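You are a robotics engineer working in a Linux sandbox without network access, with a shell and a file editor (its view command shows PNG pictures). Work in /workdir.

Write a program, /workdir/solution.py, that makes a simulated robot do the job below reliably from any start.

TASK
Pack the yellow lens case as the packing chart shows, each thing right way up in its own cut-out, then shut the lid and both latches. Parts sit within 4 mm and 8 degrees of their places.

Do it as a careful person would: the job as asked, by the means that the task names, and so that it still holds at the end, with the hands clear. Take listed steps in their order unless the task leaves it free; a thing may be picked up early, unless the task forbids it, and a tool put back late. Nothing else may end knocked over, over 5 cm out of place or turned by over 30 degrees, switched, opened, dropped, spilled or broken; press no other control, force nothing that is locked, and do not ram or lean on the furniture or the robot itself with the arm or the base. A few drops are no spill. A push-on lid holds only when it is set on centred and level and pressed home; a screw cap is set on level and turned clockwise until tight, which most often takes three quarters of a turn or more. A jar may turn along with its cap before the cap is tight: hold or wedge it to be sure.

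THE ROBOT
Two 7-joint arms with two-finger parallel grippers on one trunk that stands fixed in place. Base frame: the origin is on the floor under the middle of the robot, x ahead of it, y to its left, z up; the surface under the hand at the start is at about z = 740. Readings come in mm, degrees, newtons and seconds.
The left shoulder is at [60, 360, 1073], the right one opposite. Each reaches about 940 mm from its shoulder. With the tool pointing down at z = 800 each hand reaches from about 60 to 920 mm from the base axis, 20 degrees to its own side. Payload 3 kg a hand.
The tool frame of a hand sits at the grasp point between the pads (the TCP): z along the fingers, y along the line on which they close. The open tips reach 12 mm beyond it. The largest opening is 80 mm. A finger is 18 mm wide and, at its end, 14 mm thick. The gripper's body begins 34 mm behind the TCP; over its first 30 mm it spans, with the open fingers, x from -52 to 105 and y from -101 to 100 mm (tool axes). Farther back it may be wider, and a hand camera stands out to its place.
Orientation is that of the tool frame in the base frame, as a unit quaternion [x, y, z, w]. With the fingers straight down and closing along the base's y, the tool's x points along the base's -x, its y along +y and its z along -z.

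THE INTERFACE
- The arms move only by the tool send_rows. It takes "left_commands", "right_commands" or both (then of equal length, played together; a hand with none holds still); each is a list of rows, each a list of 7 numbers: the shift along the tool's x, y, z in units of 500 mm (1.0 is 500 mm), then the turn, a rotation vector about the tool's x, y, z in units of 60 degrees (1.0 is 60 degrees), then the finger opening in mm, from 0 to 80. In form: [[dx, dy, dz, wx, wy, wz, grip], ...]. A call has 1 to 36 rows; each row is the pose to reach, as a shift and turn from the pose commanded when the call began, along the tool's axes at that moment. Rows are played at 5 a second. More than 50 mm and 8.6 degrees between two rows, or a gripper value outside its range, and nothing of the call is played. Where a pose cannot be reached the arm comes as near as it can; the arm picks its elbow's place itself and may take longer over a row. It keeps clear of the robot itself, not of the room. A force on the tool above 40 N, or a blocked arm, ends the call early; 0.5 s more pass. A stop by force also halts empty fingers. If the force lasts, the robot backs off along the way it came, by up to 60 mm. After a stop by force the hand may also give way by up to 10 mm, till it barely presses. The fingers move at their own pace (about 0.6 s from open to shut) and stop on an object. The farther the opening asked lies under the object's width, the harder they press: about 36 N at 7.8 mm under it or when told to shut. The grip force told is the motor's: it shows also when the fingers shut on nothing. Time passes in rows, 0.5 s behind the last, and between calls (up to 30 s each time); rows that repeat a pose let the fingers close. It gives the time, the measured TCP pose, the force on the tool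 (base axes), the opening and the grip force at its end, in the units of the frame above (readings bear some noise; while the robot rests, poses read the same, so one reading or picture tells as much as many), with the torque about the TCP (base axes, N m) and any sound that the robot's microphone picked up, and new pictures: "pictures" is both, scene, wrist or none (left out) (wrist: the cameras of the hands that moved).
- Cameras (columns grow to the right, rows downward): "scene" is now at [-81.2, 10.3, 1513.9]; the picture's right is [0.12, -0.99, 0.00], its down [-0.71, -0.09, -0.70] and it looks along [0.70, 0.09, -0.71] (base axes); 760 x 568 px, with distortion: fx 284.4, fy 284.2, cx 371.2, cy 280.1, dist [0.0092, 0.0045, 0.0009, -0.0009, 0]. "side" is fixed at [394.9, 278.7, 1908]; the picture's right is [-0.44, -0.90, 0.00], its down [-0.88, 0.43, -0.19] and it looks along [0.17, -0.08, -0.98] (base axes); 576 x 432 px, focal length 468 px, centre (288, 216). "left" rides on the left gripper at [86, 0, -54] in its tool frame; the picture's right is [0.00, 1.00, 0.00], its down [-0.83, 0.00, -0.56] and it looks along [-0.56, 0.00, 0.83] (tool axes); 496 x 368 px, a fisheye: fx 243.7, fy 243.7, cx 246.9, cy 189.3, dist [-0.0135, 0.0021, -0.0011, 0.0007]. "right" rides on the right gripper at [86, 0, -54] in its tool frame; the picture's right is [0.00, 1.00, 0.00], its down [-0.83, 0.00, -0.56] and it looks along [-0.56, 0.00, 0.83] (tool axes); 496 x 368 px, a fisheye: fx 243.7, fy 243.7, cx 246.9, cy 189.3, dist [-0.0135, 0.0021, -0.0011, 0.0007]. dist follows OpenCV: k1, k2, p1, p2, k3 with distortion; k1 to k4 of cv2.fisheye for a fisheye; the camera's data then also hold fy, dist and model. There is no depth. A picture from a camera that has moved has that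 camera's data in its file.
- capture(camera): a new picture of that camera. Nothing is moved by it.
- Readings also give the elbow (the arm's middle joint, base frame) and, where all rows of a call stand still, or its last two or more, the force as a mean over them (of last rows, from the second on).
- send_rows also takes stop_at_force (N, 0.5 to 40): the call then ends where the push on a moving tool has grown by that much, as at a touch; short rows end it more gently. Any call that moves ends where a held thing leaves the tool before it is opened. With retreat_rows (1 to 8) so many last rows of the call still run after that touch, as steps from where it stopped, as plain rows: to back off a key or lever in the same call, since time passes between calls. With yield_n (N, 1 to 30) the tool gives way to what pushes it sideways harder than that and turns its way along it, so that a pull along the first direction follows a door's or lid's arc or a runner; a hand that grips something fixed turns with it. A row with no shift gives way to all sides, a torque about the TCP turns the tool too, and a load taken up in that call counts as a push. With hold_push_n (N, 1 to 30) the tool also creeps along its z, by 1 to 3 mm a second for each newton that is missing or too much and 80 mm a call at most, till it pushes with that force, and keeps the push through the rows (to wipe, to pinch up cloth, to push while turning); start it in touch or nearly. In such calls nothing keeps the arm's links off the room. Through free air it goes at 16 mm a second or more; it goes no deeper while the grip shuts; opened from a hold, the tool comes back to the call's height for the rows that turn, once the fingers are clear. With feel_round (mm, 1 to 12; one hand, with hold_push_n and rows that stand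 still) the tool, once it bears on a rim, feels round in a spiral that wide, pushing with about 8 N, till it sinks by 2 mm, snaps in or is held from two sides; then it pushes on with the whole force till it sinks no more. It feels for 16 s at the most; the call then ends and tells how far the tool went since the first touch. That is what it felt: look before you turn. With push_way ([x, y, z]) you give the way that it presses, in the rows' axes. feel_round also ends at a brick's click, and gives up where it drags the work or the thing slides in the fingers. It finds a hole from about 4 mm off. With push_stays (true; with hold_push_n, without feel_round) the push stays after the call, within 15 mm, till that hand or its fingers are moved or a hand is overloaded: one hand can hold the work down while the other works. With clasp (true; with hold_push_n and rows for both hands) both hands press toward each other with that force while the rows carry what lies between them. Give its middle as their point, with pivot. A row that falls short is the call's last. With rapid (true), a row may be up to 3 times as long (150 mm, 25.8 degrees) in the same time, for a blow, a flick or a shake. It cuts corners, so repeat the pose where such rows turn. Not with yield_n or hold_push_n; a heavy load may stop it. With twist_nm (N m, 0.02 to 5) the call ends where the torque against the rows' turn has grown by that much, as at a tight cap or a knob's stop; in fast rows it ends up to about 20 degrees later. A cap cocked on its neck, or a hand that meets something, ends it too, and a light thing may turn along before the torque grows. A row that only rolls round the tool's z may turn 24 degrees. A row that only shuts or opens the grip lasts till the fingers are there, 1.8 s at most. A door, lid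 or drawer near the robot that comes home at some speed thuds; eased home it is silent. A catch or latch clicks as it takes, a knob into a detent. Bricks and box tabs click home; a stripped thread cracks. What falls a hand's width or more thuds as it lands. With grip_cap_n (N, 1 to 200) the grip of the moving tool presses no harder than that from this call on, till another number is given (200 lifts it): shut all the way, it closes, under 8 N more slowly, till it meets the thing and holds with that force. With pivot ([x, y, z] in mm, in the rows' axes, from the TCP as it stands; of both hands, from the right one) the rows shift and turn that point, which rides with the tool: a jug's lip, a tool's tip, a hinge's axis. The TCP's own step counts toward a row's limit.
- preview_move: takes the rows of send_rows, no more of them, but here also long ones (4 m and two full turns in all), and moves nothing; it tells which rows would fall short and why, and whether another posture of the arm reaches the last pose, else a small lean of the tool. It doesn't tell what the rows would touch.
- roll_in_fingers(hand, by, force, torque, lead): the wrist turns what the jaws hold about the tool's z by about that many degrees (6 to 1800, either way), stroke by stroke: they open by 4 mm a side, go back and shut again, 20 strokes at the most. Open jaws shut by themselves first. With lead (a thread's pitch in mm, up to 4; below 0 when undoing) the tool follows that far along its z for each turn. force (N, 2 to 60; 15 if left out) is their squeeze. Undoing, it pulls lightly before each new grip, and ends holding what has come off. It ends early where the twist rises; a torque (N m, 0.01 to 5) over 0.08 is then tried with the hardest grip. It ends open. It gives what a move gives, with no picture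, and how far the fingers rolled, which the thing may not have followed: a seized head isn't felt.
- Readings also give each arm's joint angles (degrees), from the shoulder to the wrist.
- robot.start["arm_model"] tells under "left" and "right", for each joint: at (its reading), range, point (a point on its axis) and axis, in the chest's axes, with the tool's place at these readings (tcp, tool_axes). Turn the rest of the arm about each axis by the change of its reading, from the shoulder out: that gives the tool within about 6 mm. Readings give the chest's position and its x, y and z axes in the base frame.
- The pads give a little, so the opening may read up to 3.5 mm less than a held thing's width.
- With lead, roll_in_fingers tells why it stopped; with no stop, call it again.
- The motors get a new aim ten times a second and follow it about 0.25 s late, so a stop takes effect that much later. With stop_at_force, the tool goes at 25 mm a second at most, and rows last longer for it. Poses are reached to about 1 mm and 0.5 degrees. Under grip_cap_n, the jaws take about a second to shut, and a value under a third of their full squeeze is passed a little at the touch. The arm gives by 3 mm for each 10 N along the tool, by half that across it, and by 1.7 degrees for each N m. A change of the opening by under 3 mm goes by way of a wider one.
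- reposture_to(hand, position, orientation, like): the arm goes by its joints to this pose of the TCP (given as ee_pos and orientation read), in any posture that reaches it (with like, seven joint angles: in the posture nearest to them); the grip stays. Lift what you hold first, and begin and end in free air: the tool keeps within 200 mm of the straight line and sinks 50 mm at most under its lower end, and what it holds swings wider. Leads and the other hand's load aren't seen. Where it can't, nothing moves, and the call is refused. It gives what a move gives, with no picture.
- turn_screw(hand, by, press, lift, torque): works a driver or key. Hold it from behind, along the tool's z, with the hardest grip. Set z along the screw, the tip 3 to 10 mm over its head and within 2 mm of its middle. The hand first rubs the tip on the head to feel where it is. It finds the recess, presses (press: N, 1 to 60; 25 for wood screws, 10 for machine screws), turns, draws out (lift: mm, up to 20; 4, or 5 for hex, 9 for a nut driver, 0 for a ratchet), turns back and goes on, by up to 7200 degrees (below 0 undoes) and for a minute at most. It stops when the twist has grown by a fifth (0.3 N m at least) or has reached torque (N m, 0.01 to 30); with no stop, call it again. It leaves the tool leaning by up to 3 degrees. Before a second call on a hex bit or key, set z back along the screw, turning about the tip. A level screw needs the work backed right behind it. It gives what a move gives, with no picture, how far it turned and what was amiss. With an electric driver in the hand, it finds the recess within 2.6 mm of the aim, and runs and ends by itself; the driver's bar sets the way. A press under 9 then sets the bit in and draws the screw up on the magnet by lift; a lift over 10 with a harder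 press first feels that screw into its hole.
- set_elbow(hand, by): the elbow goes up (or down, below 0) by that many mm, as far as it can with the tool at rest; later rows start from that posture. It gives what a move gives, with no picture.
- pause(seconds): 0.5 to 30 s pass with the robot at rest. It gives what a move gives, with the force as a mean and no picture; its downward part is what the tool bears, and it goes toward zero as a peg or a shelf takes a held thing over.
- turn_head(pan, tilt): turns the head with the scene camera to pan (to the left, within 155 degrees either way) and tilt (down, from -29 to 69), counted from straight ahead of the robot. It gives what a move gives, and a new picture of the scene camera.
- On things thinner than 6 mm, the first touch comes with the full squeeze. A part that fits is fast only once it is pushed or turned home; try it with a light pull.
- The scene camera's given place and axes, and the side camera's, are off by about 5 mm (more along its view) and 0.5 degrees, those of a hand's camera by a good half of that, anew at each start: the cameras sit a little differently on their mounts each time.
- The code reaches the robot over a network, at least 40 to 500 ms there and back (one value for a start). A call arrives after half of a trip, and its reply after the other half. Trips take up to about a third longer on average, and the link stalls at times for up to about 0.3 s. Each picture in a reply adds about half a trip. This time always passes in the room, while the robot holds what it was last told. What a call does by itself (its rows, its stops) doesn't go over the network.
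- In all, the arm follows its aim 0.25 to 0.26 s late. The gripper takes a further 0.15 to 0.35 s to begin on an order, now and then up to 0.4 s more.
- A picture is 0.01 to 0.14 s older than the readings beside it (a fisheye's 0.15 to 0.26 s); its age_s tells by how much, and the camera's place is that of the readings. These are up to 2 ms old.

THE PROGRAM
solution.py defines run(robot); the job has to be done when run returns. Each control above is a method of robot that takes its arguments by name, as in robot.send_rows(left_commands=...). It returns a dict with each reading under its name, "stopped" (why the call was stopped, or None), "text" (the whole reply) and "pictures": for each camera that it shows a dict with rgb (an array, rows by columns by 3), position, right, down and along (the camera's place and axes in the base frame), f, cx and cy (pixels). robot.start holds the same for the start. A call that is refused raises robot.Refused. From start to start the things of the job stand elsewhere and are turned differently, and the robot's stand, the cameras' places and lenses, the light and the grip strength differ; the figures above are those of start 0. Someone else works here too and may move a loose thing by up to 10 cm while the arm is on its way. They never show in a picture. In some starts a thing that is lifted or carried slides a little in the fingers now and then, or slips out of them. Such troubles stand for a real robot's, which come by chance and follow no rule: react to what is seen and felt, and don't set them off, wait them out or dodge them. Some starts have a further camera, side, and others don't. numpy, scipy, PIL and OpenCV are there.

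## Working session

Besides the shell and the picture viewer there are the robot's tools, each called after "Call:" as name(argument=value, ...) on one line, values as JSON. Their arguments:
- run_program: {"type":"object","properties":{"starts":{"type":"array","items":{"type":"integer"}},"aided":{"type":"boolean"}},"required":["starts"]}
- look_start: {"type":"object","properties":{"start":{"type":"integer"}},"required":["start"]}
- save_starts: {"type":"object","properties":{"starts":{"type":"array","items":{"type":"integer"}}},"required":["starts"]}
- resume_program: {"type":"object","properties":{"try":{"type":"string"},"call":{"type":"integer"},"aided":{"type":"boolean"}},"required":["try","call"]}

Start 0 reads:
clock: 0.0
left_ee_pos: [529.7, 283.7, 1001.9]
left_orientation: [0.0, 1.0, 0.0, 0.0]
left_ft_force: [0.3, -0.3, 0.7]
left_moment: [-0.01, 0.02, -0.02]
left_grip_width: 80.0
left_grip_force: 0.0
left_joint angles: [5.7, -7.1, 3.6, 137.7, 0.6, 49.3, 8.8]
left_elbow: [102.0, 351.6, 1398.2]
right_ee_pos: [644.1, -250.1, 1100.0]
right_orientation: [0.0, 1.0, 0.0, 0.0]
right_ft_force: [0.3, -0.6, 0.2]
right_moment: [0.0, 0.01, 0.0]
right_grip_width: 80.0
right_grip_force: 0.0
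right_joint angles: [5.8, 6.9, 5.1, 105.5, -0.7, 67.6, 11.1]
right_elbow: [178.3, -338.4, 1376.4]
chest position: [-0.1, -0.1, 1072.9]
chest axes: [[1.0, 0.0004, 0.0], [-0.0004, 1.0, 0.0], [0.0, 0.0, 1.0]]
head pan, tilt: [7.1, 45.4]
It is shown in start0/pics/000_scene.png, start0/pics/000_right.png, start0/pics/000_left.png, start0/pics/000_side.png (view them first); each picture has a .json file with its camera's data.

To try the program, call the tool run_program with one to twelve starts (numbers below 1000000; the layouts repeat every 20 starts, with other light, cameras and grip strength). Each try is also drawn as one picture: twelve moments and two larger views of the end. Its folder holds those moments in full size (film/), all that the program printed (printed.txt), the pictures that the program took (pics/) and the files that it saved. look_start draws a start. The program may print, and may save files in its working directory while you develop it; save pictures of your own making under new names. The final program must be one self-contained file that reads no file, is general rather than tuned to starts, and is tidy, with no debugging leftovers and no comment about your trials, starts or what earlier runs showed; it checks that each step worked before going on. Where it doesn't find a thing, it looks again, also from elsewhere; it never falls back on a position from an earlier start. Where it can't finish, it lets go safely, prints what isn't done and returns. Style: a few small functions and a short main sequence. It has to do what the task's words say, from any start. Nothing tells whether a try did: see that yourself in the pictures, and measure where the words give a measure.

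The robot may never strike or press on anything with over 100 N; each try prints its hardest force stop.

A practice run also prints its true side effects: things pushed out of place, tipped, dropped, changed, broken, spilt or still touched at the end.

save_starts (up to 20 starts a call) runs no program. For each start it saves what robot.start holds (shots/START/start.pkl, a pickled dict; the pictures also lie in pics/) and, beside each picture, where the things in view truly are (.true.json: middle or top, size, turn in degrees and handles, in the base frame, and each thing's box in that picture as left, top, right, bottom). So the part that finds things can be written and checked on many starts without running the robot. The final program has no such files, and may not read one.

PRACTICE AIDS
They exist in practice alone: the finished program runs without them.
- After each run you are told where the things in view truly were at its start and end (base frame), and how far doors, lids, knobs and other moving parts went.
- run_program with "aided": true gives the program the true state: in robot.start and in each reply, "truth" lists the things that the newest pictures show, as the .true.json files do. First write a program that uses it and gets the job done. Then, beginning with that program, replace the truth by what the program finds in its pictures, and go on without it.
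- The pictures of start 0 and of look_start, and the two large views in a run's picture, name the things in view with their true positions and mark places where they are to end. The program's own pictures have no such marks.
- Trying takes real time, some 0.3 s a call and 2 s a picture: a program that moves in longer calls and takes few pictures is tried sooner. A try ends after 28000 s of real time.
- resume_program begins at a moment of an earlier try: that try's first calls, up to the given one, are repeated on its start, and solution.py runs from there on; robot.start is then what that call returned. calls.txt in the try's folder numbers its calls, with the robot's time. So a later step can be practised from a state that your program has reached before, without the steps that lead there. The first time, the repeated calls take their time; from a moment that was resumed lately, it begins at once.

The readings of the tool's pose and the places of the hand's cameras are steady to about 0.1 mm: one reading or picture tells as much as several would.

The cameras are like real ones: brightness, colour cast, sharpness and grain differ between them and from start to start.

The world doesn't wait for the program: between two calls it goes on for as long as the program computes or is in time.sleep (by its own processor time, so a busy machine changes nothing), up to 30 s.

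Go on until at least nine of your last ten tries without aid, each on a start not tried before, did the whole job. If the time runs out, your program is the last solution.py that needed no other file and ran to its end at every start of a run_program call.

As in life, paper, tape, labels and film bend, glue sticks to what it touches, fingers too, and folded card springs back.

```bash
cd /workdir; ls -laR . | head -50; cat start0/pics/*.json; nproc; free -g; python3 -c "import cv2,scipy,numpy,sys;print(cv2.__version__,scipy.__version__,numpy.__version__,sys.version)"; pip list 2>/dev/null
```

```text
.:
total 16
drwxr-xr-x  4 agent agent 4096 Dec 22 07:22 .
drwxr-xr-x 22 root  root  4096 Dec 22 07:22 ..
drwxr-xr-x  2 agent agent 4096 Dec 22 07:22 pics
drwxr-xr-x  3 agent agent 4096 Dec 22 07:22 start0

./pics:
total 8
drwxr-xr-x 2 agent agent 4096 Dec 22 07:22 .
drwxr-xr-x 4 agent agent 4096 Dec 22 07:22 ..

./start0:
total 12
drwxr-xr-x 3 agent agent 4096 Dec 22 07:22 .
drwxr-xr-x 4 agent agent 4096 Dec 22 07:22 ..
drwxr-xr-x 2 agent agent 4096 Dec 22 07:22 pics

./start0/pics:
total 1300
drwxr-xr-x 2 agent agent   4096 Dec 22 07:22 .
drwxr-xr-x 3 agent agent   4096 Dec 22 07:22 ..
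-rw-r--r-- 1 agent agent    266 Jan  1  1970 000_left.json
-rw-r--r-- 1 agent agent 227026 Jan  1  1970 000_left.png
-rw-r--r-- 1 agent agent    270 Jan  1  1970 000_right.json
-rw-r--r-- 1 agent agent 225809 Jan  1  1970 000_right.png
-rw-r--r-- 1 agent agent    273 Jan  1  1970 000_scene.json
-rw-r--r-- 1 agent agent 499760 Jan  1  1970 000_scene.png
-rw-r--r-- 1 agent agent    197 Jan  1  1970 000_side.json
-rw-r--r-- 1 agent agent 342132 Jan  1  1970 000_side.png
{"position": [443.9, 283.9, 1055.8], "right": [-0.0017, 1.0, -0.0013], "down": [0.827, 0.002, 0.5623], "along": [0.5623, -0.0, -0.827], "f": 243.7, "cx": 246.9, "cy": 189.3, "fy": 243.7, "dist": [-0.0135, 0.0021, -0.0011, 0.0007], "model": "fisheye", "age_s": 0.183}{"position": [557.7, -249.9, 1154.8], "right": [-0.0017, 1.0, -0.0008], "down": [0.827, 0.0019, 0.5623], "along": [0.5623, 0.0003, -0.827], "f": 243.7, "cx": 246.9, "cy": 189.3, "fy": 243.7, "dist": [-0.0135, 0.0021, -0.0011, 0.0007], "model": "fisheye", "age_s": 0.211}{"position": [-81.2, 10.3, 1513.9], "right": [0.1238, -0.9923, 0.0], "down": [-0.7069, -0.0882, -0.7018], "along": [0.6964, 0.0869, -0.7124], "f": 284.4, "cx": 371.2, "cy": 280.1, "fy": 284.2, "dist": [0.0092, 0.0045, 0.0009, -0.0009, 0], "model": "radial", "age_s": 0.115}{"position": [394.9, 278.7, 1908.0], "right": [-0.4388, -0.8986, 0.0], "down": [-0.8818, 0.4305, -0.1928], "along": [0.1732, -0.0846, -0.9812], "f": 468.2, "cx": 288.0, "cy": 216.0, "age_s": 0.128}2
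               total        used        free      shared  buff/cache   available
Mem:               3           0           3           0           0           3
Swap:              0           0           0
4.12.0 1.16.1 2.3.5 3.13.15 (main, Aug  5 2026, 12:25:43) [GCC 15.3.0]
```

View /workdir/start0/pics/000_scene.png

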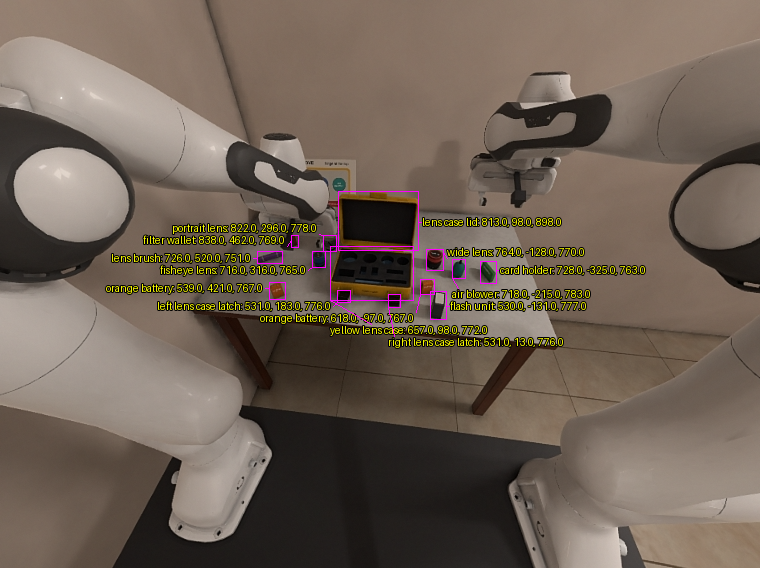

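View /workdir/start0/pics/000_right.png

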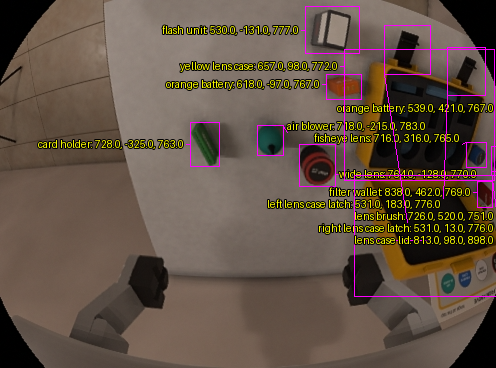

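View /workdir/start0/pics/000_left.png

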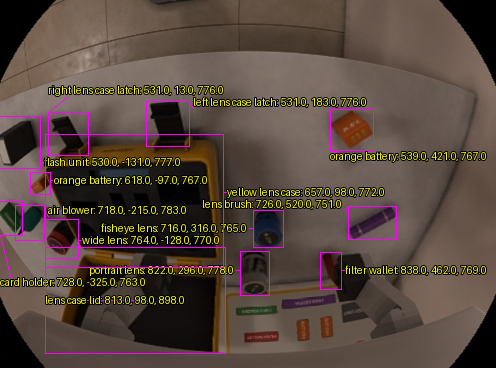

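View /workdir/start0/pics/000_side.png

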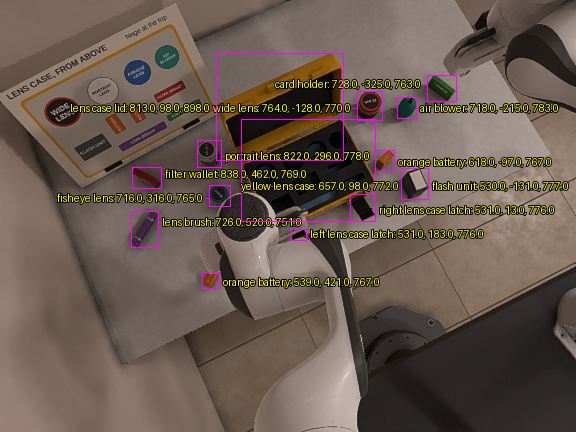

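Call:
save_starts(starts=[0,1,2,3,4,5,6,7,8,9,10,11,12,13,14,15,16,17,18,19])

```text
shots/0: start.pkl, pics/000_scene.true.json, pics/000_right.true.json, pics/000_left.true.json, pics/000_side.true.json
shots/1: start.pkl, pics/000_scene.true.json, pics/000_right.true.json, pics/000_left.true.json, pics/000_side.true.json
shots/2: start.pkl, pics/000_scene.true.json, pics/000_right.true.json, pics/000_left.true.json, pics/000_side.true.json
shots/3: start.pkl, pics/000_scene.true.json, pics/000_right.true.json, pics/000_left.true.json, pics/000_side.true.json
shots/4: start.pkl, pics/000_scene.true.json, pics/000_right.true.json, pics/000_left.true.json, pics/000_side.true.json
shots/5: start.pkl, pics/000_scene.true.json, pics/000_right.true.json, pics/000_left.true.json, pics/000_side.true.json
shots/6: start.pkl, pics/000_scene.true.json, pics/000_right.true.json, pics/000_left.true.json, pics/000_side.true.json
shots/7: start.pkl, pics/000_scene.true.json, pics/000_right.true.json, pics/000_left.true.json, pics/000_side.true.json
shots/8: start.pkl, pics/000_scene.true.json, pics/000_right.true.json, pics/000_left.true.json, pics/000_side.true.json
shots/9: start.pkl, pics/000_scene.true.json, pics/000_right.true.json, pics/000_left.true.json, pics/000_side.true.json
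shots/10: start.pkl, pics/000_scene.true.json, pics/000_right.true.json, pics/000_left.true.json, pics/000_side.true.json
shots/11: start.pkl, pics/000_scene.true.json, pics/000_right.true.json, pics/000_left.true.json, pics/000_side.true.json
shots/12: start.pkl, pics/000_scene.true.json, pics/000_right.true.json, pics/000_left.true.json, pics/000_side.true.json
shots/13: start.pkl, pics/000_scene.true.json, pics/000_right.true.json, pics/000_left.true.json, pics/000_side.true.json
shots/14: start.pkl, pics/000_scene.true.json, pics/000_right.true.json, pics/000_left.true.json, pics/000_side.true.json
shots/15: start.pkl, pics/000_scene.true.json, pics/000_right.true.json, pics/000_left.true.json, pics/000_side.true.json
shots/16: start.pkl, pics/000_scene.true.json, pics/000_right.true.json, pics/000_left.true.json, pics/000_side.true.json
shots/17: start.pkl, pics/000_scene.true.json, pics/000_right.true.json, pics/000_left.true.json, pics/000_side.true.json
shots/18: start.pkl, pics/000_scene.true.json, pics/000_right.true.json, pics/000_left.true.json, pics/000_side.true.json
shots/19: start.pkl, pics/000_scene.true.json, pics/000_right.true.json, pics/000_left.true.json, pics/000_side.true.json
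```

```bash
cd /workdir; ls -R shots | head -60; cat shots/0/pics/*scene.true.json; python3 - <<'E'
import pickle
d=pickle.load(open('shots/0/start.pkl','rb'))
for k,v in d.items():
    if k=='pictures':
        for c,p in v.items(): print(c,{a:(b.shape if hasattr(b,'shape') else b) for a,b in p.items()})
    else: print(k,repr(v))
E
```

```text
shots:
0
1
10
11
12
13
14
15
16
17
18
19
2
3
4
5
6
7
8
9

shots/0:
pics
start.pkl

shots/0/pics:
000_left.json
000_left.png
000_left.true.json
000_right.json
000_right.png
000_right.true.json
000_scene.json
000_scene.png
000_scene.true.json
000_side.json
000_side.png
000_side.true.json

shots/1:
pics
start.pkl

shots/1/pics:
000_left.json
000_left.png
000_left.true.json
000_right.json
000_right.png
000_right.true.json
000_scene.json
000_scene.png
000_scene.true.json
000_side.json
000_side.png
000_side.true.json

shots/10:
pics
{"time_s": 0.0, "things": [{"name": "wide lens", "centre": [764.0, -128.0, 770.0], "size": [56.0, 56.0, 60.0], "yaw": 77.0, "tilt": 0, "foot_top_z": [740.0, 800.0], "box": [426, 249, 443, 270]}, {"name": "portrait lens", "centre": [822.0, 296.0, 778.0], "size": [50.0, 50.0, 76.0], "yaw": -19.0, "tilt": 0, "foot_top_z": [740.0, 816.0], "box": [323, 235, 336, 251]}, {"name": "fisheye lens", "centre": [716.0, 316.0, 765.0], "size": [45.0, 45.0, 50.0], "yaw": 21.0, "tilt": 0, "foot_top_z": [740.0, 790.0], "box": [312, 251, 325, 267]}, {"name": "air blower", "centre": [718.0, -215.0, 783.0], "size": [42.0, 42.0, 86.0], "yaw": 171.0, "tilt": 0, "foot_top_z": [740.0, 826.0], "box": [452, 259, 465, 278]}, {"name": "flash unit", "centre": [530.0, -131.0, 777.0], "size": [56.0, 34.0, 74.0], "yaw": -6.0, "tilt": 0, "foot_top_z": [740.0, 814.0], "box": [430, 291, 446, 319]}, {"name": "orange battery", "centre": [618.0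, -97.0, 767.0], "size": [20.0, 38.0, 54.0], "yaw": 17.0, "tilt": 0, "foot_top_z": [740.0, 794.0], "box": [420, 279, 434, 294]}, {"name": "orange battery", "centre": [539.0, 421.0, 767.0], "size": [20.0, 38.0, 54.0], "yaw": -142.0, "tilt": 0, "foot_top_z": [740.0, 794.0], "box": [269, 282, 285, 299]}, {"name": "filter wallet", "centre": [838.0, 462.0, 769.0], "size": [58.0, 18.0, 58.0], "yaw": -143.0, "tilt": 0, "foot_top_z": [740.0, 798.0], "box": [291, 235, 298, 247]}, {"name": "card holder", "centre": [728.0, -325.0, 763.0], "size": [70.0, 14.0, 46.0], "yaw": -157.0, "tilt": 0, "foot_top_z": [740.0, 786.0], "box": [480, 261, 496, 283]}, {"name": "lens brush", "centre": [726.0, 520.0, 751.0], "size": [96.0, 16.0, 22.0], "yaw": -56.0, "tilt": 0, "foot_top_z": [740.0, 762.0], "box": [257, 251, 282, 263]}, {"name": "left lens case latch", "centre": [531.0, 183.0, 776.0], "handles": [[508.0, 183.0, 784.0]], "moves": "turns", "axis": [0.0, -1.0, 0.0], "pivot": [561.0, 183.0, 770.0], "now": 70.0, "shut_open": [0.0, 70.0], "box": [337, 290, 350, 302]}, {"name": "yellow lens case", "centre": [657.0, 98.0, 772.0], "size": [280.0, 202.0, 64.0], "yaw": -90.0, "tilt": 0, "foot_top_z": [740.0, 804.0], "box": [330, 246, 413, 300]}, {"name": "right lens case latch", "centre": [531.0, 13.0, 776.0], "handles": [[508.0, 13.0, 784.0]], "moves": "turns", "axis": [0.0, -1.0, 0.0], "pivot": [561.0, 13.0, 770.0], "now": 70.0, "shut_open": [0.0, 70.0], "box": [388, 294, 400, 307]}, {"name": "lens case lid", "centre": [813.0, 98.0, 898.0], "handles": [[814.0, 98.0, 1004.0]], "moves": "turns", "axis": [0.0, 1.0, 0.0], "pivot": [762.0, 98.0, 804.0], "now": 100.0, "shut_open": [0.0, 100.0], "box": [338, 191, 418, 250]}]}stopped None
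text 'clock: 0.0\nleft_ee_pos: [529.7, 283.7, 1001.9]\nleft_orientation: [0.0, 1.0, 0.0, 0.0]\nleft_ft_force: [0.3, -0.3, 0.7]\nleft_moment: [-0.01, 0.02, -0.02]\nleft_grip_width: 80.0\nleft_grip_force: 0.0\nleft_joint angles: [5.7, -7.1, 3.6, 137.7, 0.6, 49.3, 8.8]\nleft_elbow: [102.0, 351.6, 1398.2]\nright_ee_pos: [644.1, -250.1, 1100.0]\nright_orientation: [0.0, 1.0, 0.0, 0.0]\nright_ft_force: [0.3, -0.6, 0.2]\nright_moment: [0.0, 0.01, 0.0]\nright_grip_width: 80.0\nright_grip_force: 0.0\nright_joint angles: [5.8, 6.9, 5.1, 105.5, -0.7, 67.6, 11.1]\nright_elbow: [178.3, -338.4, 1376.4]\nchest position: [-0.1, -0.1, 1072.9]\nchest axes: [[1.0, 0.0004, 0.0], [-0.0004, 1.0, 0.0], [0.0, 0.0, 1.0]]\nhead pan, tilt: [7.1, 45.4]'
clock 0.0
left_ee_pos [529.7, 283.7, 1001.9]
left_orientation [0.0, 1.0, 0.0, 0.0]
left_ft_force [0.3, -0.3, 0.7]
left_moment [-0.01, 0.02, -0.02]
left_grip_width 80.0
left_grip_force 0.0
left_joint angles [5.7, -7.1, 3.6, 137.7, 0.6, 49.3, 8.8]
left_elbow [102.0, 351.6, 1398.2]
right_ee_pos [644.1, -250.1, 1100.0]
right_orientation [0.0, 1.0, 0.0, 0.0]
right_ft_force [0.3, -0.6, 0.2]
right_moment [0.0, 0.01, 0.0]
right_grip_width 80.0
right_grip_force 0.0
right_joint angles [5.8, 6.9, 5.1, 105.5, -0.7, 67.6, 11.1]
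right_elbow [178.3, -338.4, 1376.4]
chest position [-0.1, -0.1, 1072.9]
chest axes [[1.0, 0.0004, 0.0], [-0.0004, 1.0, 0.0], [0.0, 0.0, 1.0]]
head pan, tilt [7.1, 45.4]
scene {'position': (3,), 'right': (3,), 'down': (3,), 'along': (3,), 'f': 284.4, 'cx': 371.2, 'cy': 280.1, 'fy': 284.2, 'dist': (5,), 'model': 'radial', 'age_s': 0.115, 'rgb': (568, 760, 3)}
right {'position': (3,), 'right': (3,), 'down': (3,), 'along': (3,), 'f': 243.7, 'cx': 246.9, 'cy': 189.3, 'fy': 243.7, 'dist': (4,), 'model': 'fisheye', 'age_s': 0.211, 'rgb': (368, 496, 3)}
left {'position': (3,), 'right': (3,), 'down': (3,), 'along': (3,), 'f': 243.7, 'cx': 246.9, 'cy': 189.3, 'fy': 243.7, 'dist': (4,), 'model': 'fisheye', 'age_s': 0.183, 'rgb': (368, 496, 3)}
side {'position': (3,), 'right': (3,), 'down': (3,), 'along': (3,), 'f': 468.2, 'cx': 288.0, 'cy': 216.0, 'age_s': 0.128, 'rgb': (432, 576, 3)}
arm_model {'left': {'at': [5.67, -7.06, 3.56, 137.73, 0.58, 49.33, 8.85], 'range': [[-164.0, 164.0], [-99.0, 99.0], [-164.0, 164.0], [6.0, 174.0], [-164.0, 164.0], [-33.0, 179.0], [-209.0, 119.0]], 'point': [[60.0, 360.0, 0.0], [60.0, 360.0, 0.0], [21.4, 363.8, 313.6], [102.2, 350.7, 323.7], [442.9, 296.9, 136.0], [442.9, 296.9, 136.0], [529.9, 283.4, 28.9]], 'axis': [[0.0, 0.0, -1.0], [0.0987, 0.9951, 0.0], [0.1222, -0.0121, -0.9924], [0.1599, 0.9871, 0.0076], [-0.7493, 0.1163, 0.6519], [0.1534, 0.9882, 0.0], [0.0002, 0.0, 1.0]], 'slides': [False, False, False, False, False, False, False], 'tcp': [529.9, 283.4, -71.1], 'tool_axes': [[-1.0, -0.0004, 0.0002], [-0.0004, 1.0, 0.0], [-0.0002, 0.0, -1.0]]}, 'right': {'at': [5.78, 6.86, 5.1, 105.55, -0.66, 67.63, 11.08], 'range': [[-164.0, 164.0], [-99.0, 99.0], [-164.0, 164.0], [6.0, 174.0], [-164.0, 164.0], [-33.0, 179.0], [-209.0, 119.0]], 'point': [[60.0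, -360.0, 0.0], [60.0, -360.0, 0.0], [97.6, -356.2, 313.7], [178.0, -340.7, 303.9], [557.4, -267.2, 234.0], [557.4, -267.2, 234.0], [643.8, -250.2, 127.0]], 'axis': [[0.0, 0.0, 1.0], [-0.1008, 0.9949, 0.0], [0.1188, 0.012, 0.9928], [-0.1882, 0.9821, 0.0106], [0.9074, 0.1781, -0.3807], [-0.1925, 0.9813, 0.0], [-0.0001, 0.0, -1.0]], 'slides': [False, False, False, False, False, False, False], 'tcp': [643.8, -250.2, 27.0], 'tool_axes': [[-1.0, -0.0003, 0.0001], [-0.0003, 1.0, 0.0], [-0.0001, 0.0, -1.0]]}}
```

```bash
cd /workdir; cat > dump.py <<'E'
import pickle,json,glob,sys
for s in range(20):
    d=pickle.load(open(f'shots/{s}/start.pkl','rb'))
    T={}
    for f in glob.glob(f'shots/{s}/pics/*.true.json'):
        for t in json.load(open(f))['things']:
            T[(t['name'],tuple(t['centre']))]=t
    print('==',s,list(d['pictures']),d['left_ee_pos'],d['left_orientation'],d['right_ee_pos'],d['right_orientation'],d['head pan, tilt'],d['chest position'],d['chest axes'][0])
    for k in sorted(T):
        t=T[k]
        print('  ',{a:b for a,b in t.items() if a not in('box',)}.values().__repr__()[13:-2])
E
python3 dump.py | cut -c1-220 | head -160
```

```text
== 0 ['scene', 'right', 'left', 'side'] [529.7, 283.7, 1001.9] [0.0, 1.0, 0.0, 0.0] [644.1, -250.1, 1100.0] [0.0, 1.0, 0.0, 0.0] [7.1, 45.4] [-0.1, -0.1, 1072.9] [1.0, 0.0004, 0.0]
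   'air blower', [718.0, -215.0, 783.0], [42.0, 42.0, 86.0], 171.0, 0, [740.0, 826.0]
   'card holder', [728.0, -325.0, 763.0], [70.0, 14.0, 46.0], -157.0, 0, [740.0, 786.0]
   'filter wallet', [838.0, 462.0, 769.0], [58.0, 18.0, 58.0], -143.0, 0, [740.0, 798.0]
   'fisheye lens', [716.0, 316.0, 765.0], [45.0, 45.0, 50.0], 21.0, 0, [740.0, 790.0]
   'flash unit', [530.0, -131.0, 777.0], [56.0, 34.0, 74.0], -6.0, 0, [740.0, 814.0]
   'left lens case latch', [531.0, 183.0, 776.0], [[508.0, 183.0, 784.0]], 'turns', [0.0, -1.0, 0.0], [561.0, 183.0, 770.0], 70.0, [0.0, 70.0]
   'lens brush', [726.0, 520.0, 751.0], [96.0, 16.0, 22.0], -56.0, 0, [740.0, 762.0]
   'lens case lid', [813.0, 98.0, 898.0], [[814.0, 98.0, 1004.0]], 'turns', [0.0, 1.0, 0.0], [762.0, 98.0, 804.0], 100.0, [0.0, 100.0]
   'orange battery', [539.0, 421.0, 767.0], [20.0, 38.0, 54.0], -142.0, 0, [740.0, 794.0]
   'orange battery', [618.0, -97.0, 767.0], [20.0, 38.0, 54.0], 17.0, 0, [740.0, 794.0]
   'portrait lens', [822.0, 296.0, 778.0], [50.0, 50.0, 76.0], -19.0, 0, [740.0, 816.0]
   'right lens case latch', [531.0, 13.0, 776.0], [[508.0, 13.0, 784.0]], 'turns', [0.0, -1.0, 0.0], [561.0, 13.0, 770.0], 70.0, [0.0, 70.0]
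   'wide lens', [764.0, -128.0, 770.0], [56.0, 56.0, 60.0], 77.0, 0, [740.0, 800.0]
   'yellow lens case', [657.0, 98.0, 772.0], [280.0, 202.0, 64.0], -90.0, 0, [740.0, 804.0]
== 1 ['scene', 'right', 'left', 'side'] [676.9, 122.4, 1086.7] [0.0, 1.0, 0.0, 0.0] [482.0, -266.7, 1047.6] [0.0, 1.0, 0.0, 0.0] [-3.9, 50.1] [0.1, -0.0, 1072.8] [1.0, 0.0004, 0.0]
   'air blower', [552.0, -370.0, 783.0], [42.0, 42.0, 86.0], -106.0, 0, [740.0, 826.0]
   'card holder', [470.0, -347.0, 763.0], [70.0, 14.0, 46.0], 76.0, 0, [740.0, 786.0]
   'filter wallet', [433.0, 238.0, 769.0], [58.0, 18.0, 58.0], -173.0, 0, [740.0, 798.0]
   'fisheye lens', [501.0, 174.0, 765.0], [45.0, 45.0, 50.0], 68.0, 0, [740.0, 790.0]
   'flash unit', [724.0, -276.0, 777.0], [56.0, 34.0, 74.0], 63.0, 0, [740.0, 814.0]
   'left lens case latch', [431.0, 33.0, 776.0], [[408.0, 33.0, 784.0]], 'turns', [0.0, -1.0, 0.0], [461.0, 33.0, 770.0], 70.0, [0.0, 70.0]
   'lens brush', [398.0, 88.0, 751.0], [96.0, 16.0, 22.0], -38.0, 0, [740.0, 762.0]
   'lens case lid', [713.0, -52.0, 898.0], [[714.0, -52.0, 1004.0]], 'turns', [0.0, 1.0, 0.0], [662.0, -52.0, 804.0], 100.0, [0.0, 100.0]
   'orange battery', [426.0, -220.0, 767.0], [20.0, 38.0, 54.0], -12.0, 0, [740.0, 794.0]
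   'orange battery', [577.0, 197.0, 767.0], [20.0, 38.0, 54.0], -2.0, 0, [740.0, 794.0]
   'packing chart', [917.0, 259.0, 873.0], [420.0, 193.0, 265.0], -86.0, 0, [740.0, 1005.0]
   'portrait lens', [718.0, 237.0, 778.0], [50.0, 50.0, 76.0], 50.0, 0, [740.0, 816.0]
   'right lens case latch', [431.0, -137.0, 776.0], [[408.0, -137.0, 784.0]], 'turns', [0.0, -1.0, 0.0], [461.0, -137.0, 770.0], 70.0, [0.0, 70.0]
   'wide lens', [592.0, -267.0, 770.0], [56.0, 56.0, 60.0], -110.0, 0, [740.0, 800.0]
   'yellow lens case', [557.0, -52.0, 772.0], [280.0, 202.0, 64.0], -90.0, 0, [740.0, 804.0]
== 2 ['scene', 'right', 'left', 'side'] [589.3, 227.5, 1007.1] [0.0, 1.0, 0.0, 0.0] [629.9, -284.4, 1084.6] [0.0, 1.0, 0.0, 0.0] [-7.1, 50.5] [-0.1, 0.1, 1073.0] [1.0, 0.0, 0.0]
   'air blower', [430.0, -546.0, 783.0], [42.0, 42.0, 86.0], 173.0, 0, [740.0, 826.0]
   'card holder', [453.0, -264.0, 763.0], [70.0, 14.0, 46.0], -20.0, 0, [740.0, 786.0]
   'filter wallet', [489.0, 417.0, 769.0], [58.0, 18.0, 58.0], 5.0, 0, [740.0, 798.0]
   'fisheye lens', [446.0, 218.0, 765.0], [45.0, 45.0, 50.0], -3.0, 0, [740.0, 790.0]
   'flash unit', [358.0, -191.0, 777.0], [56.0, 34.0, 74.0], -12.0, 0, [740.0, 814.0]
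   'left lens case latch', [381.0, 33.0, 776.0], [[358.0, 33.0, 784.0]], 'turns', [0.0, -1.0, 0.0], [411.0, 33.0, 770.0], 70.0, [0.0, 70.0]
   'lens brush', [455.0, 333.0, 751.0], [96.0, 16.0, 22.0], 173.0, 0, [740.0, 762.0]
   'lens case lid', [663.0, -52.0, 898.0], [[664.0, -52.0, 1004.0]], 'turns', [0.0, 1.0, 0.0], [612.0, -52.0, 804.0], 100.0, [0.0, 100.0]
   'orange battery', [354.0, 130.0, 767.0], [20.0, 38.0, 54.0], -102.0, 0, [740.0, 794.0]
   'orange battery', [519.0, -503.0, 767.0], [20.0, 38.0, 54.0], -137.0, 0, [740.0, 794.0]
   'packing chart', [815.0, 220.0, 873.0], [420.0, 193.0, 265.0], -93.0, 0, [740.0, 1005.0]
   'portrait lens', [558.0, 338.0, 778.0], [50.0, 50.0, 76.0], -106.0, 0, [740.0, 816.0]
   'right lens case latch', [381.0, -137.0, 776.0], [[358.0, -137.0, 784.0]], 'turns', [0.0, -1.0, 0.0], [411.0, -137.0, 770.0], 70.0, [0.0, 70.0]
   'wide lens', [748.0, -164.0, 770.0], [56.0, 56.0, 60.0], 132.0, 0, [740.0, 800.0]
   'yellow lens case', [507.0, -52.0, 772.0], [280.0, 202.0, 64.0], -90.0, 0, [740.0, 804.0]
== 3 ['scene', 'right', 'left', 'side'] [587.2, 256.7, 1013.8] [0.0, 1.0, 0.0, 0.0] [649.0, -154.9, 1013.5] [0.0, 1.0, 0.0, 0.0] [10.7, 51.4] [-0.1, -0.2, 1073.0] [1.0, 0.0, 0.0]
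   'air blower', [725.0, -146.0, 783.0], [42.0, 42.0, 86.0], -49.0, 0, [740.0, 826.0]
   'card holder', [398.0, -198.0, 763.0], [70.0, 14.0, 46.0], 102.0, 0, [740.0, 786.0]
   'filter wallet', [663.0, 360.0, 769.0], [58.0, 18.0, 58.0], 134.0, 0, [740.0, 798.0]
   'fisheye lens', [522.0, 310.0, 765.0], [45.0, 45.0, 50.0], -9.0, 0, [740.0, 790.0]
   'flash unit', [571.0, -155.0, 777.0], [56.0, 34.0, 74.0], 149.0, 0, [740.0, 814.0]
   'left lens case latch', [381.0, 183.0, 776.0], [[358.0, 183.0, 784.0]], 'turns', [0.0, -1.0, 0.0], [411.0, 183.0, 770.0], 70.0, [0.0, 70.0]
   'lens brush', [353.0, 439.0, 751.0], [96.0, 16.0, 22.0], -114.0, 0, [740.0, 762.0]
   'lens case lid', [663.0, 98.0, 898.0], [[664.0, 98.0, 1004.0]], 'turns', [0.0, 1.0, 0.0], [612.0, 98.0, 804.0], 100.0, [0.0, 100.0]
   'orange battery', [456.0, 298.0, 767.0], [20.0, 38.0, 54.0], 54.0, 0, [740.0, 794.0]
   'orange battery', [619.0, -305.0, 767.0], [20.0, 38.0, 54.0], -52.0, 0, [740.0, 794.0]
   'packing chart', [833.0, 419.0, 873.0], [420.0, 193.0, 265.0], -89.0, 0, [740.0, 1005.0]
   'portrait lens', [606.0, 591.0, 778.0], [50.0, 50.0, 76.0], 76.0, 0, [740.0, 816.0]
   'right lens case latch', [381.0, 13.0, 776.0], [[358.0, 13.0, 784.0]], 'turns', [0.0, -1.0, 0.0], [411.0, 13.0, 770.0], 70.0, [0.0, 70.0]
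   'wide lens', [682.0, -27.0, 770.0], [56.0, 56.0, 60.0], -138.0, 0, [740.0, 800.0]
   'yellow lens case', [507.0, 98.0, 772.0], [280.0, 202.0, 64.0], -90.0, 0, [740.0, 804.0]
== 4 ['scene', 'right', 'left', 'side'] [557.8, 100.0, 1095.5] [0.0, 1.0, 0.0, 0.0] [536.9, -376.0, 1075.5] [0.0, 1.0, 0.0, 0.0] [-8.0, 48.8] [-0.1, 0.0, 1072.9] [1.0, 0.0004, 0.0]
   'air blower', [792.0, -311.0, 783.0], [42.0, 42.0, 86.0], -37.0, 0, [740.0, 826.0]
   'card holder', [424.0, -287.0, 763.0], [70.0, 14.0, 46.0], -16.0, 0, [740.0, 786.0]
   'filter wallet', [654.0, 307.0, 769.0], [58.0, 18.0, 58.0], 173.0, 0, [740.0, 798.0]
   'fisheye lens', [429.0, 208.0, 765.0], [45.0, 45.0, 50.0], 38.0, 0, [740.0, 790.0]
   'flash unit', [414.0, -525.0, 777.0], [56.0, 34.0, 74.0], 62.0, 0, [740.0, 814.0]
   'left lens case latch', [381.0, 33.0, 776.0], [[358.0, 33.0, 784.0]], 'turns', [0.0, -1.0, 0.0], [411.0, 33.0, 770.0], 70.0, [0.0, 70.0]
   'lens brush', [515.0, 262.0, 751.0], [96.0, 16.0, 22.0], -61.0, 0, [740.0, 762.0]
   'lens case lid', [663.0, -52.0, 898.0], [[664.0, -52.0, 1004.0]], 'turns', [0.0, 1.0, 0.0], [612.0, -52.0, 804.0], 100.0, [0.0, 100.0]
   'orange battery', [335.0, -287.0, 767.0], [20.0, 38.0, 54.0], -180.0, 0, [740.0, 794.0]
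   'orange battery', [604.0, 195.0, 767.0], [20.0, 38.0, 54.0], 6.0, 0, [740.0, 794.0]
   'packing chart', [832.0, 229.0, 873.0], [420.0, 193.0, 265.0], -90.0, 0, [740.0, 1005.0]
   'portrait lens', [646.0, 423.0, 778.0], [50.0, 50.0, 76.0], -75.0, 0, [740.0, 816.0]
   'right lens case latch', [381.0, -137.0, 776.0], [[358.0, -137.0, 784.0]], 'turns', [0.0, -1.0, 0.0], [411.0, -137.0, 770.0], 70.0, [0.0, 70.0]
   'wide lens', [562.0, -255.0, 770.0], [56.0, 56.0, 60.0], -73.0, 0, [740.0, 800.0]
   'yellow lens case', [507.0, -52.0, 772.0], [280.0, 202.0, 64.0], -90.0, 0, [740.0, 804.0]
== 5 ['scene', 'right', 'left', 'side'] [489.1, 198.5, 1081.7] [-0.001, 1.0, 0.0, 0.0] [649.9, -158.1, 1101.4] [0.0, 1.0, 0.0, 0.0] [12.2, 46.6] [-0.1, -0.0, 1073.1] [1.0, 0.0004, 0.0]
   'air blower', [700.0, -303.0, 783.0], [42.0, 42.0, 86.0], 36.0, 0, [740.0, 826.0]
   'card holder', [639.0, -181.0, 763.0], [70.0, 14.0, 46.0], -176.0, 0, [740.0, 786.0]
   'filter wallet', [496.0, 523.0, 769.0], [58.0, 18.0, 58.0], 134.0, 0, [740.0, 798.0]
   'fisheye lens', [520.0, 372.0, 765.0], [45.0, 45.0, 50.0], -40.0, 0, [740.0, 790.0]
   'flash unit', [487.0, -191.0, 777.0], [56.0, 34.0, 74.0], 30.0, 0, [740.0, 814.0]
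   'left lens case latch', [431.0, 183.0, 776.0], [[408.0, 183.0, 784.0]], 'turns', [0.0, -1.0, 0.0], [461.0, 183.0, 770.0], 70.0, [0.0, 70.0]
   'lens brush', [418.0, 355.0, 751.0], [96.0, 16.0, 22.0], 75.0, 0, [740.0, 762.0]
   'lens case lid', [713.0, 98.0, 898.0], [[714.0, 98.0, 1004.0]], 'turns', [0.0, 1.0, 0.0], [662.0, 98.0, 804.0], 100.0, [0.0, 100.0]
   'orange battery', [406.0, -284.0, 767.0], [20.0, 38.0, 54.0], -33.0, 0, [740.0, 794.0]
   'orange battery', [730.0, 242.0, 767.0], [20.0, 38.0, 54.0], 116.0, 0, [740.0, 794.0]
   'portrait lens', [688.0, 506.0, 778.0], [50.0, 50.0, 76.0], -141.0, 0, [740.0, 816.0]
   'right lens case latch', [431.0, 13.0, 776.0], [[408.0, 13.0, 784.0]], 'turns', [0.0, -1.0, 0.0], [461.0, 13.0, 770.0], 70.0, [0.0, 70.0]
   'wide lens', [788.0, -37.0, 770.0], [56.0, 56.0, 60.0], 156.0, 0, [740.0, 800.0]
   'yellow lens case', [557.0, 98.0, 772.0], [280.0, 202.0, 64.0], -90.0, 0, [740.0, 804.0]
== 6 ['scene', 'right', 'left', 'side'] [535.7, 260.9, 1037.6] [-0.001, 1.0, 0.0, 0.0] [560.2, -247.3, 1073.6] [0.0, 1.0, 0.0, 0.0] [0.9, 48.4] [-0.0, -0.0, 1072.9] [1.0, 0.0004, 0.0]
   'air blower', [619.0, -354.0, 783.0], [42.0, 42.0, 86.0], 177.0, 0, [740.0, 826.0]
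   'card holder', [497.0, -315.0, 763.0], [70.0, 14.0, 46.0], 53.0, 0, [740.0, 786.0]
   'filter wallet', [617.0, 291.0, 769.0], [58.0, 18.0, 58.0], 136.0, 0, [740.0, 798.0]
   'fisheye lens', [431.0, 239.0, 765.0], [45.0, 45.0, 50.0], 82.0, 0, [740.0, 790.0]
   'flash unit', [509.0, -234.0, 777.0], [56.0, 34.0, 74.0], 20.0, 0, [740.0, 814.0]
   'left lens case latch', [431.0, 133.0, 776.0], [[408.0, 133.0, 784.0]], 'turns', [0.0, -1.0, 0.0], [461.0, 133.0, 770.0], 70.0, [0.0, 70.0]
   'lens brush', [531.0, 262.0, 751.0], [96.0, 16.0, 22.0], -56.0, 0, [740.0, 762.0]
   'lens case lid', [713.0, 48.0, 898.0], [[714.0, 48.0, 1004.0]], 'turns', [0.0, 1.0, 0.0], [662.0, 48.0, 804.0], 100.0, [0.0, 100.0]
   'orange battery', [686.0, -435.0, 767.0], [20.0, 38.0, 54.0], -97.0, 0, [740.0, 794.0]
   'orange battery', [738.0, 465.0, 767.0], [20.0, 38.0, 54.0], 119.0, 0, [740.0, 794.0]
   'packing chart', [889.0, 311.0, 873.0], [420.0, 193.0, 265.0], -91.0, 0, [740.0, 1005.0]
   'portrait lens', [574.0, 366.0, 778.0], [50.0, 50.0, 76.0], -156.0, 0, [740.0, 816.0]
   'right lens case latch', [431.0, -37.0, 776.0], [[408.0, -37.0, 784.0]], 'turns', [0.0, -1.0, 0.0], [461.0, -37.0, 770.0], 70.0, [0.0, 70.0]
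   'wide lens', [642.0, -220.0, 770.0], [56.0, 56.0, 60.0], -17.0, 0, [740.0, 800.0]
   'yellow lens case', [557.0, 48.0, 772.0], [280.0, 202.0, 64.0], -90.0, 0, [740.0, 804.0]
== 7 ['scene', 'right', 'left', 'side'] [505.4, 174.7, 1037.7] [0.0, 1.0, 0.0, 0.0] [580.9, -372.1, 1036.6] [0.0, 1.0, 0.0, 0.0] [-1.3, 44.6] [-0.0, -0.1, 1073.0] [1.0, 0.0004, 0.0]
   'air blower', [600.0, -274.0, 783.0], [42.0, 42.0, 86.0], 143.0, 0, [740.0, 826.0]
   'card holder', [521.0, -467.0, 763.0], [70.0, 14.0, 46.0], 45.0, 0, [740.0, 786.0]
   'filter wallet', [556.0, 337.0, 769.0], [58.0, 18.0, 58.0], -177.0, 0, [740.0, 798.0]
   'fisheye lens', [707.0, 318.0, 765.0], [45.0, 45.0, 50.0], -105.0, 0, [740.0, 790.0]
   'flash unit', [519.0, -205.0, 777.0], [56.0, 34.0, 74.0], 17.0, 0, [740.0, 814.0]
   'left lens case latch', [531.0, 83.0, 776.0], [[508.0, 83.0, 784.0]], 'turns', [0.0, -1.0, 0.0], [561.0, 83.0, 770.0], 70.0, [0.0, 70.0]
   'lens brush', [527.0, 420.0, 751.0], [96.0, 16.0, 22.0], -91.0, 0, [740.0, 762.0]
   'lens case lid', [813.0, -2.0, 898.0], [[814.0, -2.0, 1004.0]], 'turns', [0.0, 1.0, 0.0], [762.0, -2.0, 804.0], 100.0, [0.0, 100.0]
   'orange battery', [533.0, 223.0, 767.0], [20.0, 38.0, 54.0], 165.0, 0, [740.0, 794.0]
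   'orange battery', [669.0, -301.0, 767.0], [20.0, 38.0, 54.0], 65.0, 0, [740.0, 794.0]
   'portrait lens', [724.0, 450.0, 778.0], [50.0, 50.0, 76.0], -154.0, 0, [740.0, 816.0]
   'right lens case latch', [531.0, -87.0, 776.0], [[508.0, -87.0, 784.0]], 'turns', [0.0, -1.0, 0.0], [561.0, -87.0, 770.0], 70.0, [0.0, 70.0]
   'wide lens', [826.0, -238.0, 770.0], [56.0, 56.0, 60.0], 12.0, 0, [740.0, 800.0]
   'yellow lens case', [657.0, -2.0, 772.0], [280.0, 202.0, 64.0], -90.0, 0, [740.0, 804.0]
== 8 ['scene', 'right', 'left', 'side'] [615.5, 275.1, 1015.4] [0.0, 1.0, 0.0, 0.0] [528.4, -207.4, 1109.6] [0.0, 1.0, 0.0, 0.0] [-0.1, 45.3] [-0.1, -0.2, 1073.0] [1.0, 0.0, 0.0]
   'air blower', [471.0, -369.0, 783.0], [42.0, 42.0, 86.0], -17.0, 0, [740.0, 826.0]
   'card holder', [902.0, -257.0, 763.0], [70.0, 14.0, 46.0], 135.0, 0, [740.0, 786.0]
   'filter wallet', [454.0, 166.0, 769.0], [58.0, 18.0, 58.0], -134.0, 0, [740.0, 798.0]
   'fisheye lens', [625.0, 227.0, 765.0], [45.0, 45.0, 50.0], -65.0, 0, [740.0, 790.0]
   'flash unit', [527.0, -198.0, 777.0], [56.0, 34.0, 74.0], 30.0, 0, [740.0, 814.0]
   'left lens case latch', [481.0, 83.0, 776.0], [[458.0, 83.0, 784.0]], 'turns', [0.0, -1.0, 0.0], [511.0, 83.0, 770.0], 70.0, [0.0, 70.0]
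   'lens brush', [497.0, 326.0, 751.0], [96.0, 16.0, 22.0], 46.0, 0, [740.0, 762.0]
   'lens case lid', [763.0, -2.0, 898.0], [[764.0, -2.0, 1004.0]], 'turns', [0.0, 1.0, 0.0], [712.0, -2.0, 804.0], 100.0, [0.0, 100.0]
   'orange battery', [634.0, -321.0, 767.0], [20.0, 38.0, 54.0], -121.0, 0, [740.0, 794.0]
   'orange battery', [720.0, 454.0, 767.0], [20.0, 38.0, 54.0], -102.0, 0, [740.0, 794.0]
   'packing chart', [900.0, 350.0, 873.0], [420.0, 193.0, 265.0], -97.0, 0, [740.0, 1005.0]
   'portrait lens', [593.0, 335.0, 778.0], [50.0, 50.0, 76.0], 35.0, 0, [740.0, 816.0]
   'right lens case latch', [481.0, -87.0, 776.0], [[458.0, -87.0, 784.0]], 'turns', [0.0, -1.0, 0.0], [511.0, -87.0, 770.0], 70.0, [0.0, 70.0]
   'wide lens', [783.0, -193.0, 770.0], [56.0, 56.0, 60.0], -98.0, 0, [740.0, 800.0]
   'yellow lens case', [607.0, -2.0, 772.0], [280.0, 202.0, 64.0], -90.0, 0, [740.0, 804.0]
== 9 ['scene', 'right', 'left', 'side'] [600.6, 249.4, 1066.1] [0.0, 1.0, 0.0, 0.0] [623.1, -298.3, 1035.5] [0.0, 1.0, 0.0, 0.0] [0.8, 45.3] [-0.0, -0.0, 1073.0] [1.0, 0.0004, 0.0]
   'air blower', [794.0, -394.0, 783.0], [42.0, 42.0, 86.0], 80.0, 0, [740.0, 826.0]
   'card holder', [538.0, -239.0, 763.0], [70.0, 14.0, 46.0], 73.0, 0, [740.0, 786.0]
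   'filter wallet', [648.0, 471.0, 769.0], [58.0, 18.0, 58.0], 95.0, 0, [740.0, 798.0]
   'fisheye lens', [755.0, 252.0, 765.0], [45.0, 45.0, 50.0], -126.0, 0, [740.0, 790.0]
   'flash unit', [609.0, -346.0, 777.0], [56.0, 34.0, 74.0], -168.0, 0, [740.0, 814.0]
   'left lens case latch', [531.0, 133.0, 776.0], [[508.0, 133.0, 784.0]], 'turns', [0.0, -1.0, 0.0], [561.0, 133.0, 770.0], 70.0, [0.0, 70.0]
   'lens brush', [599.0, 287.0, 751.0], [96.0, 16.0, 22.0], 6.0, 0, [740.0, 762.0]
   'lens case lid', [813.0, 48.0, 898.0], [[814.0, 48.0, 1004.0]], 'turns', [0.0, 1.0, 0.0], [762.0, 48.0, 804.0], 100.0, [0.0, 100.0]
   'orange battery', [587.0, 339.0, 767.0], [20.0, 38.0, 54.0], 147.0, 0, [740.0, 794.0]
   'orange battery', [599.0, -260.0, 767.0], [20.0, 38.0, 54.0], 80.0, 0, [740.0, 794.0]
   'portrait lens', [727.0, 426.0, 778.0], [50.0, 50.0, 76.0], 109.0, 0, [740.0, 816.0]
   'right lens case latch', [531.0, -37.0, 776.0], [[508.0, -37.0, 784.0]], 'turns', [0.0, -1.0, 0.0], [561.0, -37.0, 770.0], 70.0, [0.0, 70.0]
   'wide lens', [700.0, -287.0, 770.0], [56.0, 56.0, 60.0], 175.0, 0, [740.0, 800.0]
   'yellow lens case', [657.0, 48.0, 772.0], [280.0, 202.0, 64.0], -90.0, 0, [740.0, 804.0]
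== 10 ['scene', 'right', 'left', 'side'] [598.9, 281.3, 1093.0] [0.0, 1.0, 0.0, 0.0] [549.5, -119.5, 1067.4] [0.0, 1.0, 0.0, 0.0] [10.7, 47.0] [-0.0, -0.1, 1072.9] [1.0, 0.0, 0.0]
   'air blower', [641.0, -284.0, 783.0], [42.0, 42.0, 86.0], 151.0, 0, [740.0, 826.0]
   'card holder', [511.0, -63.0, 763.0], [70.0, 14.0, 46.0], -87.0, 0, [740.0, 786.0]
   'filter wallet', [776.0, 295.0, 769.0], [58.0, 18.0, 58.0], -21.0, 0, [740.0, 798.0]
```

```bash
cd /workdir; python3 - <<'E'
import cv2,numpy as np
for k in range(2):
    ims=[cv2.imread(f'shots/{s}/pics/000_scene.png')[120:360,170:590] for s in range(k*10,k*10+10)]
    ims=[cv2.resize(i,None,fx=1.5,fy=1.5,interpolation=cv2.INTER_CUBIC) for i in ims]
    ims+= [ims[0]*0]*2
    cv2.imwrite(f'pics/m{k}.png',np.vstack([np.hstack(ims[i*3:i*3+3]) for i in range(4)]))
E
```

```text
(no output)
```

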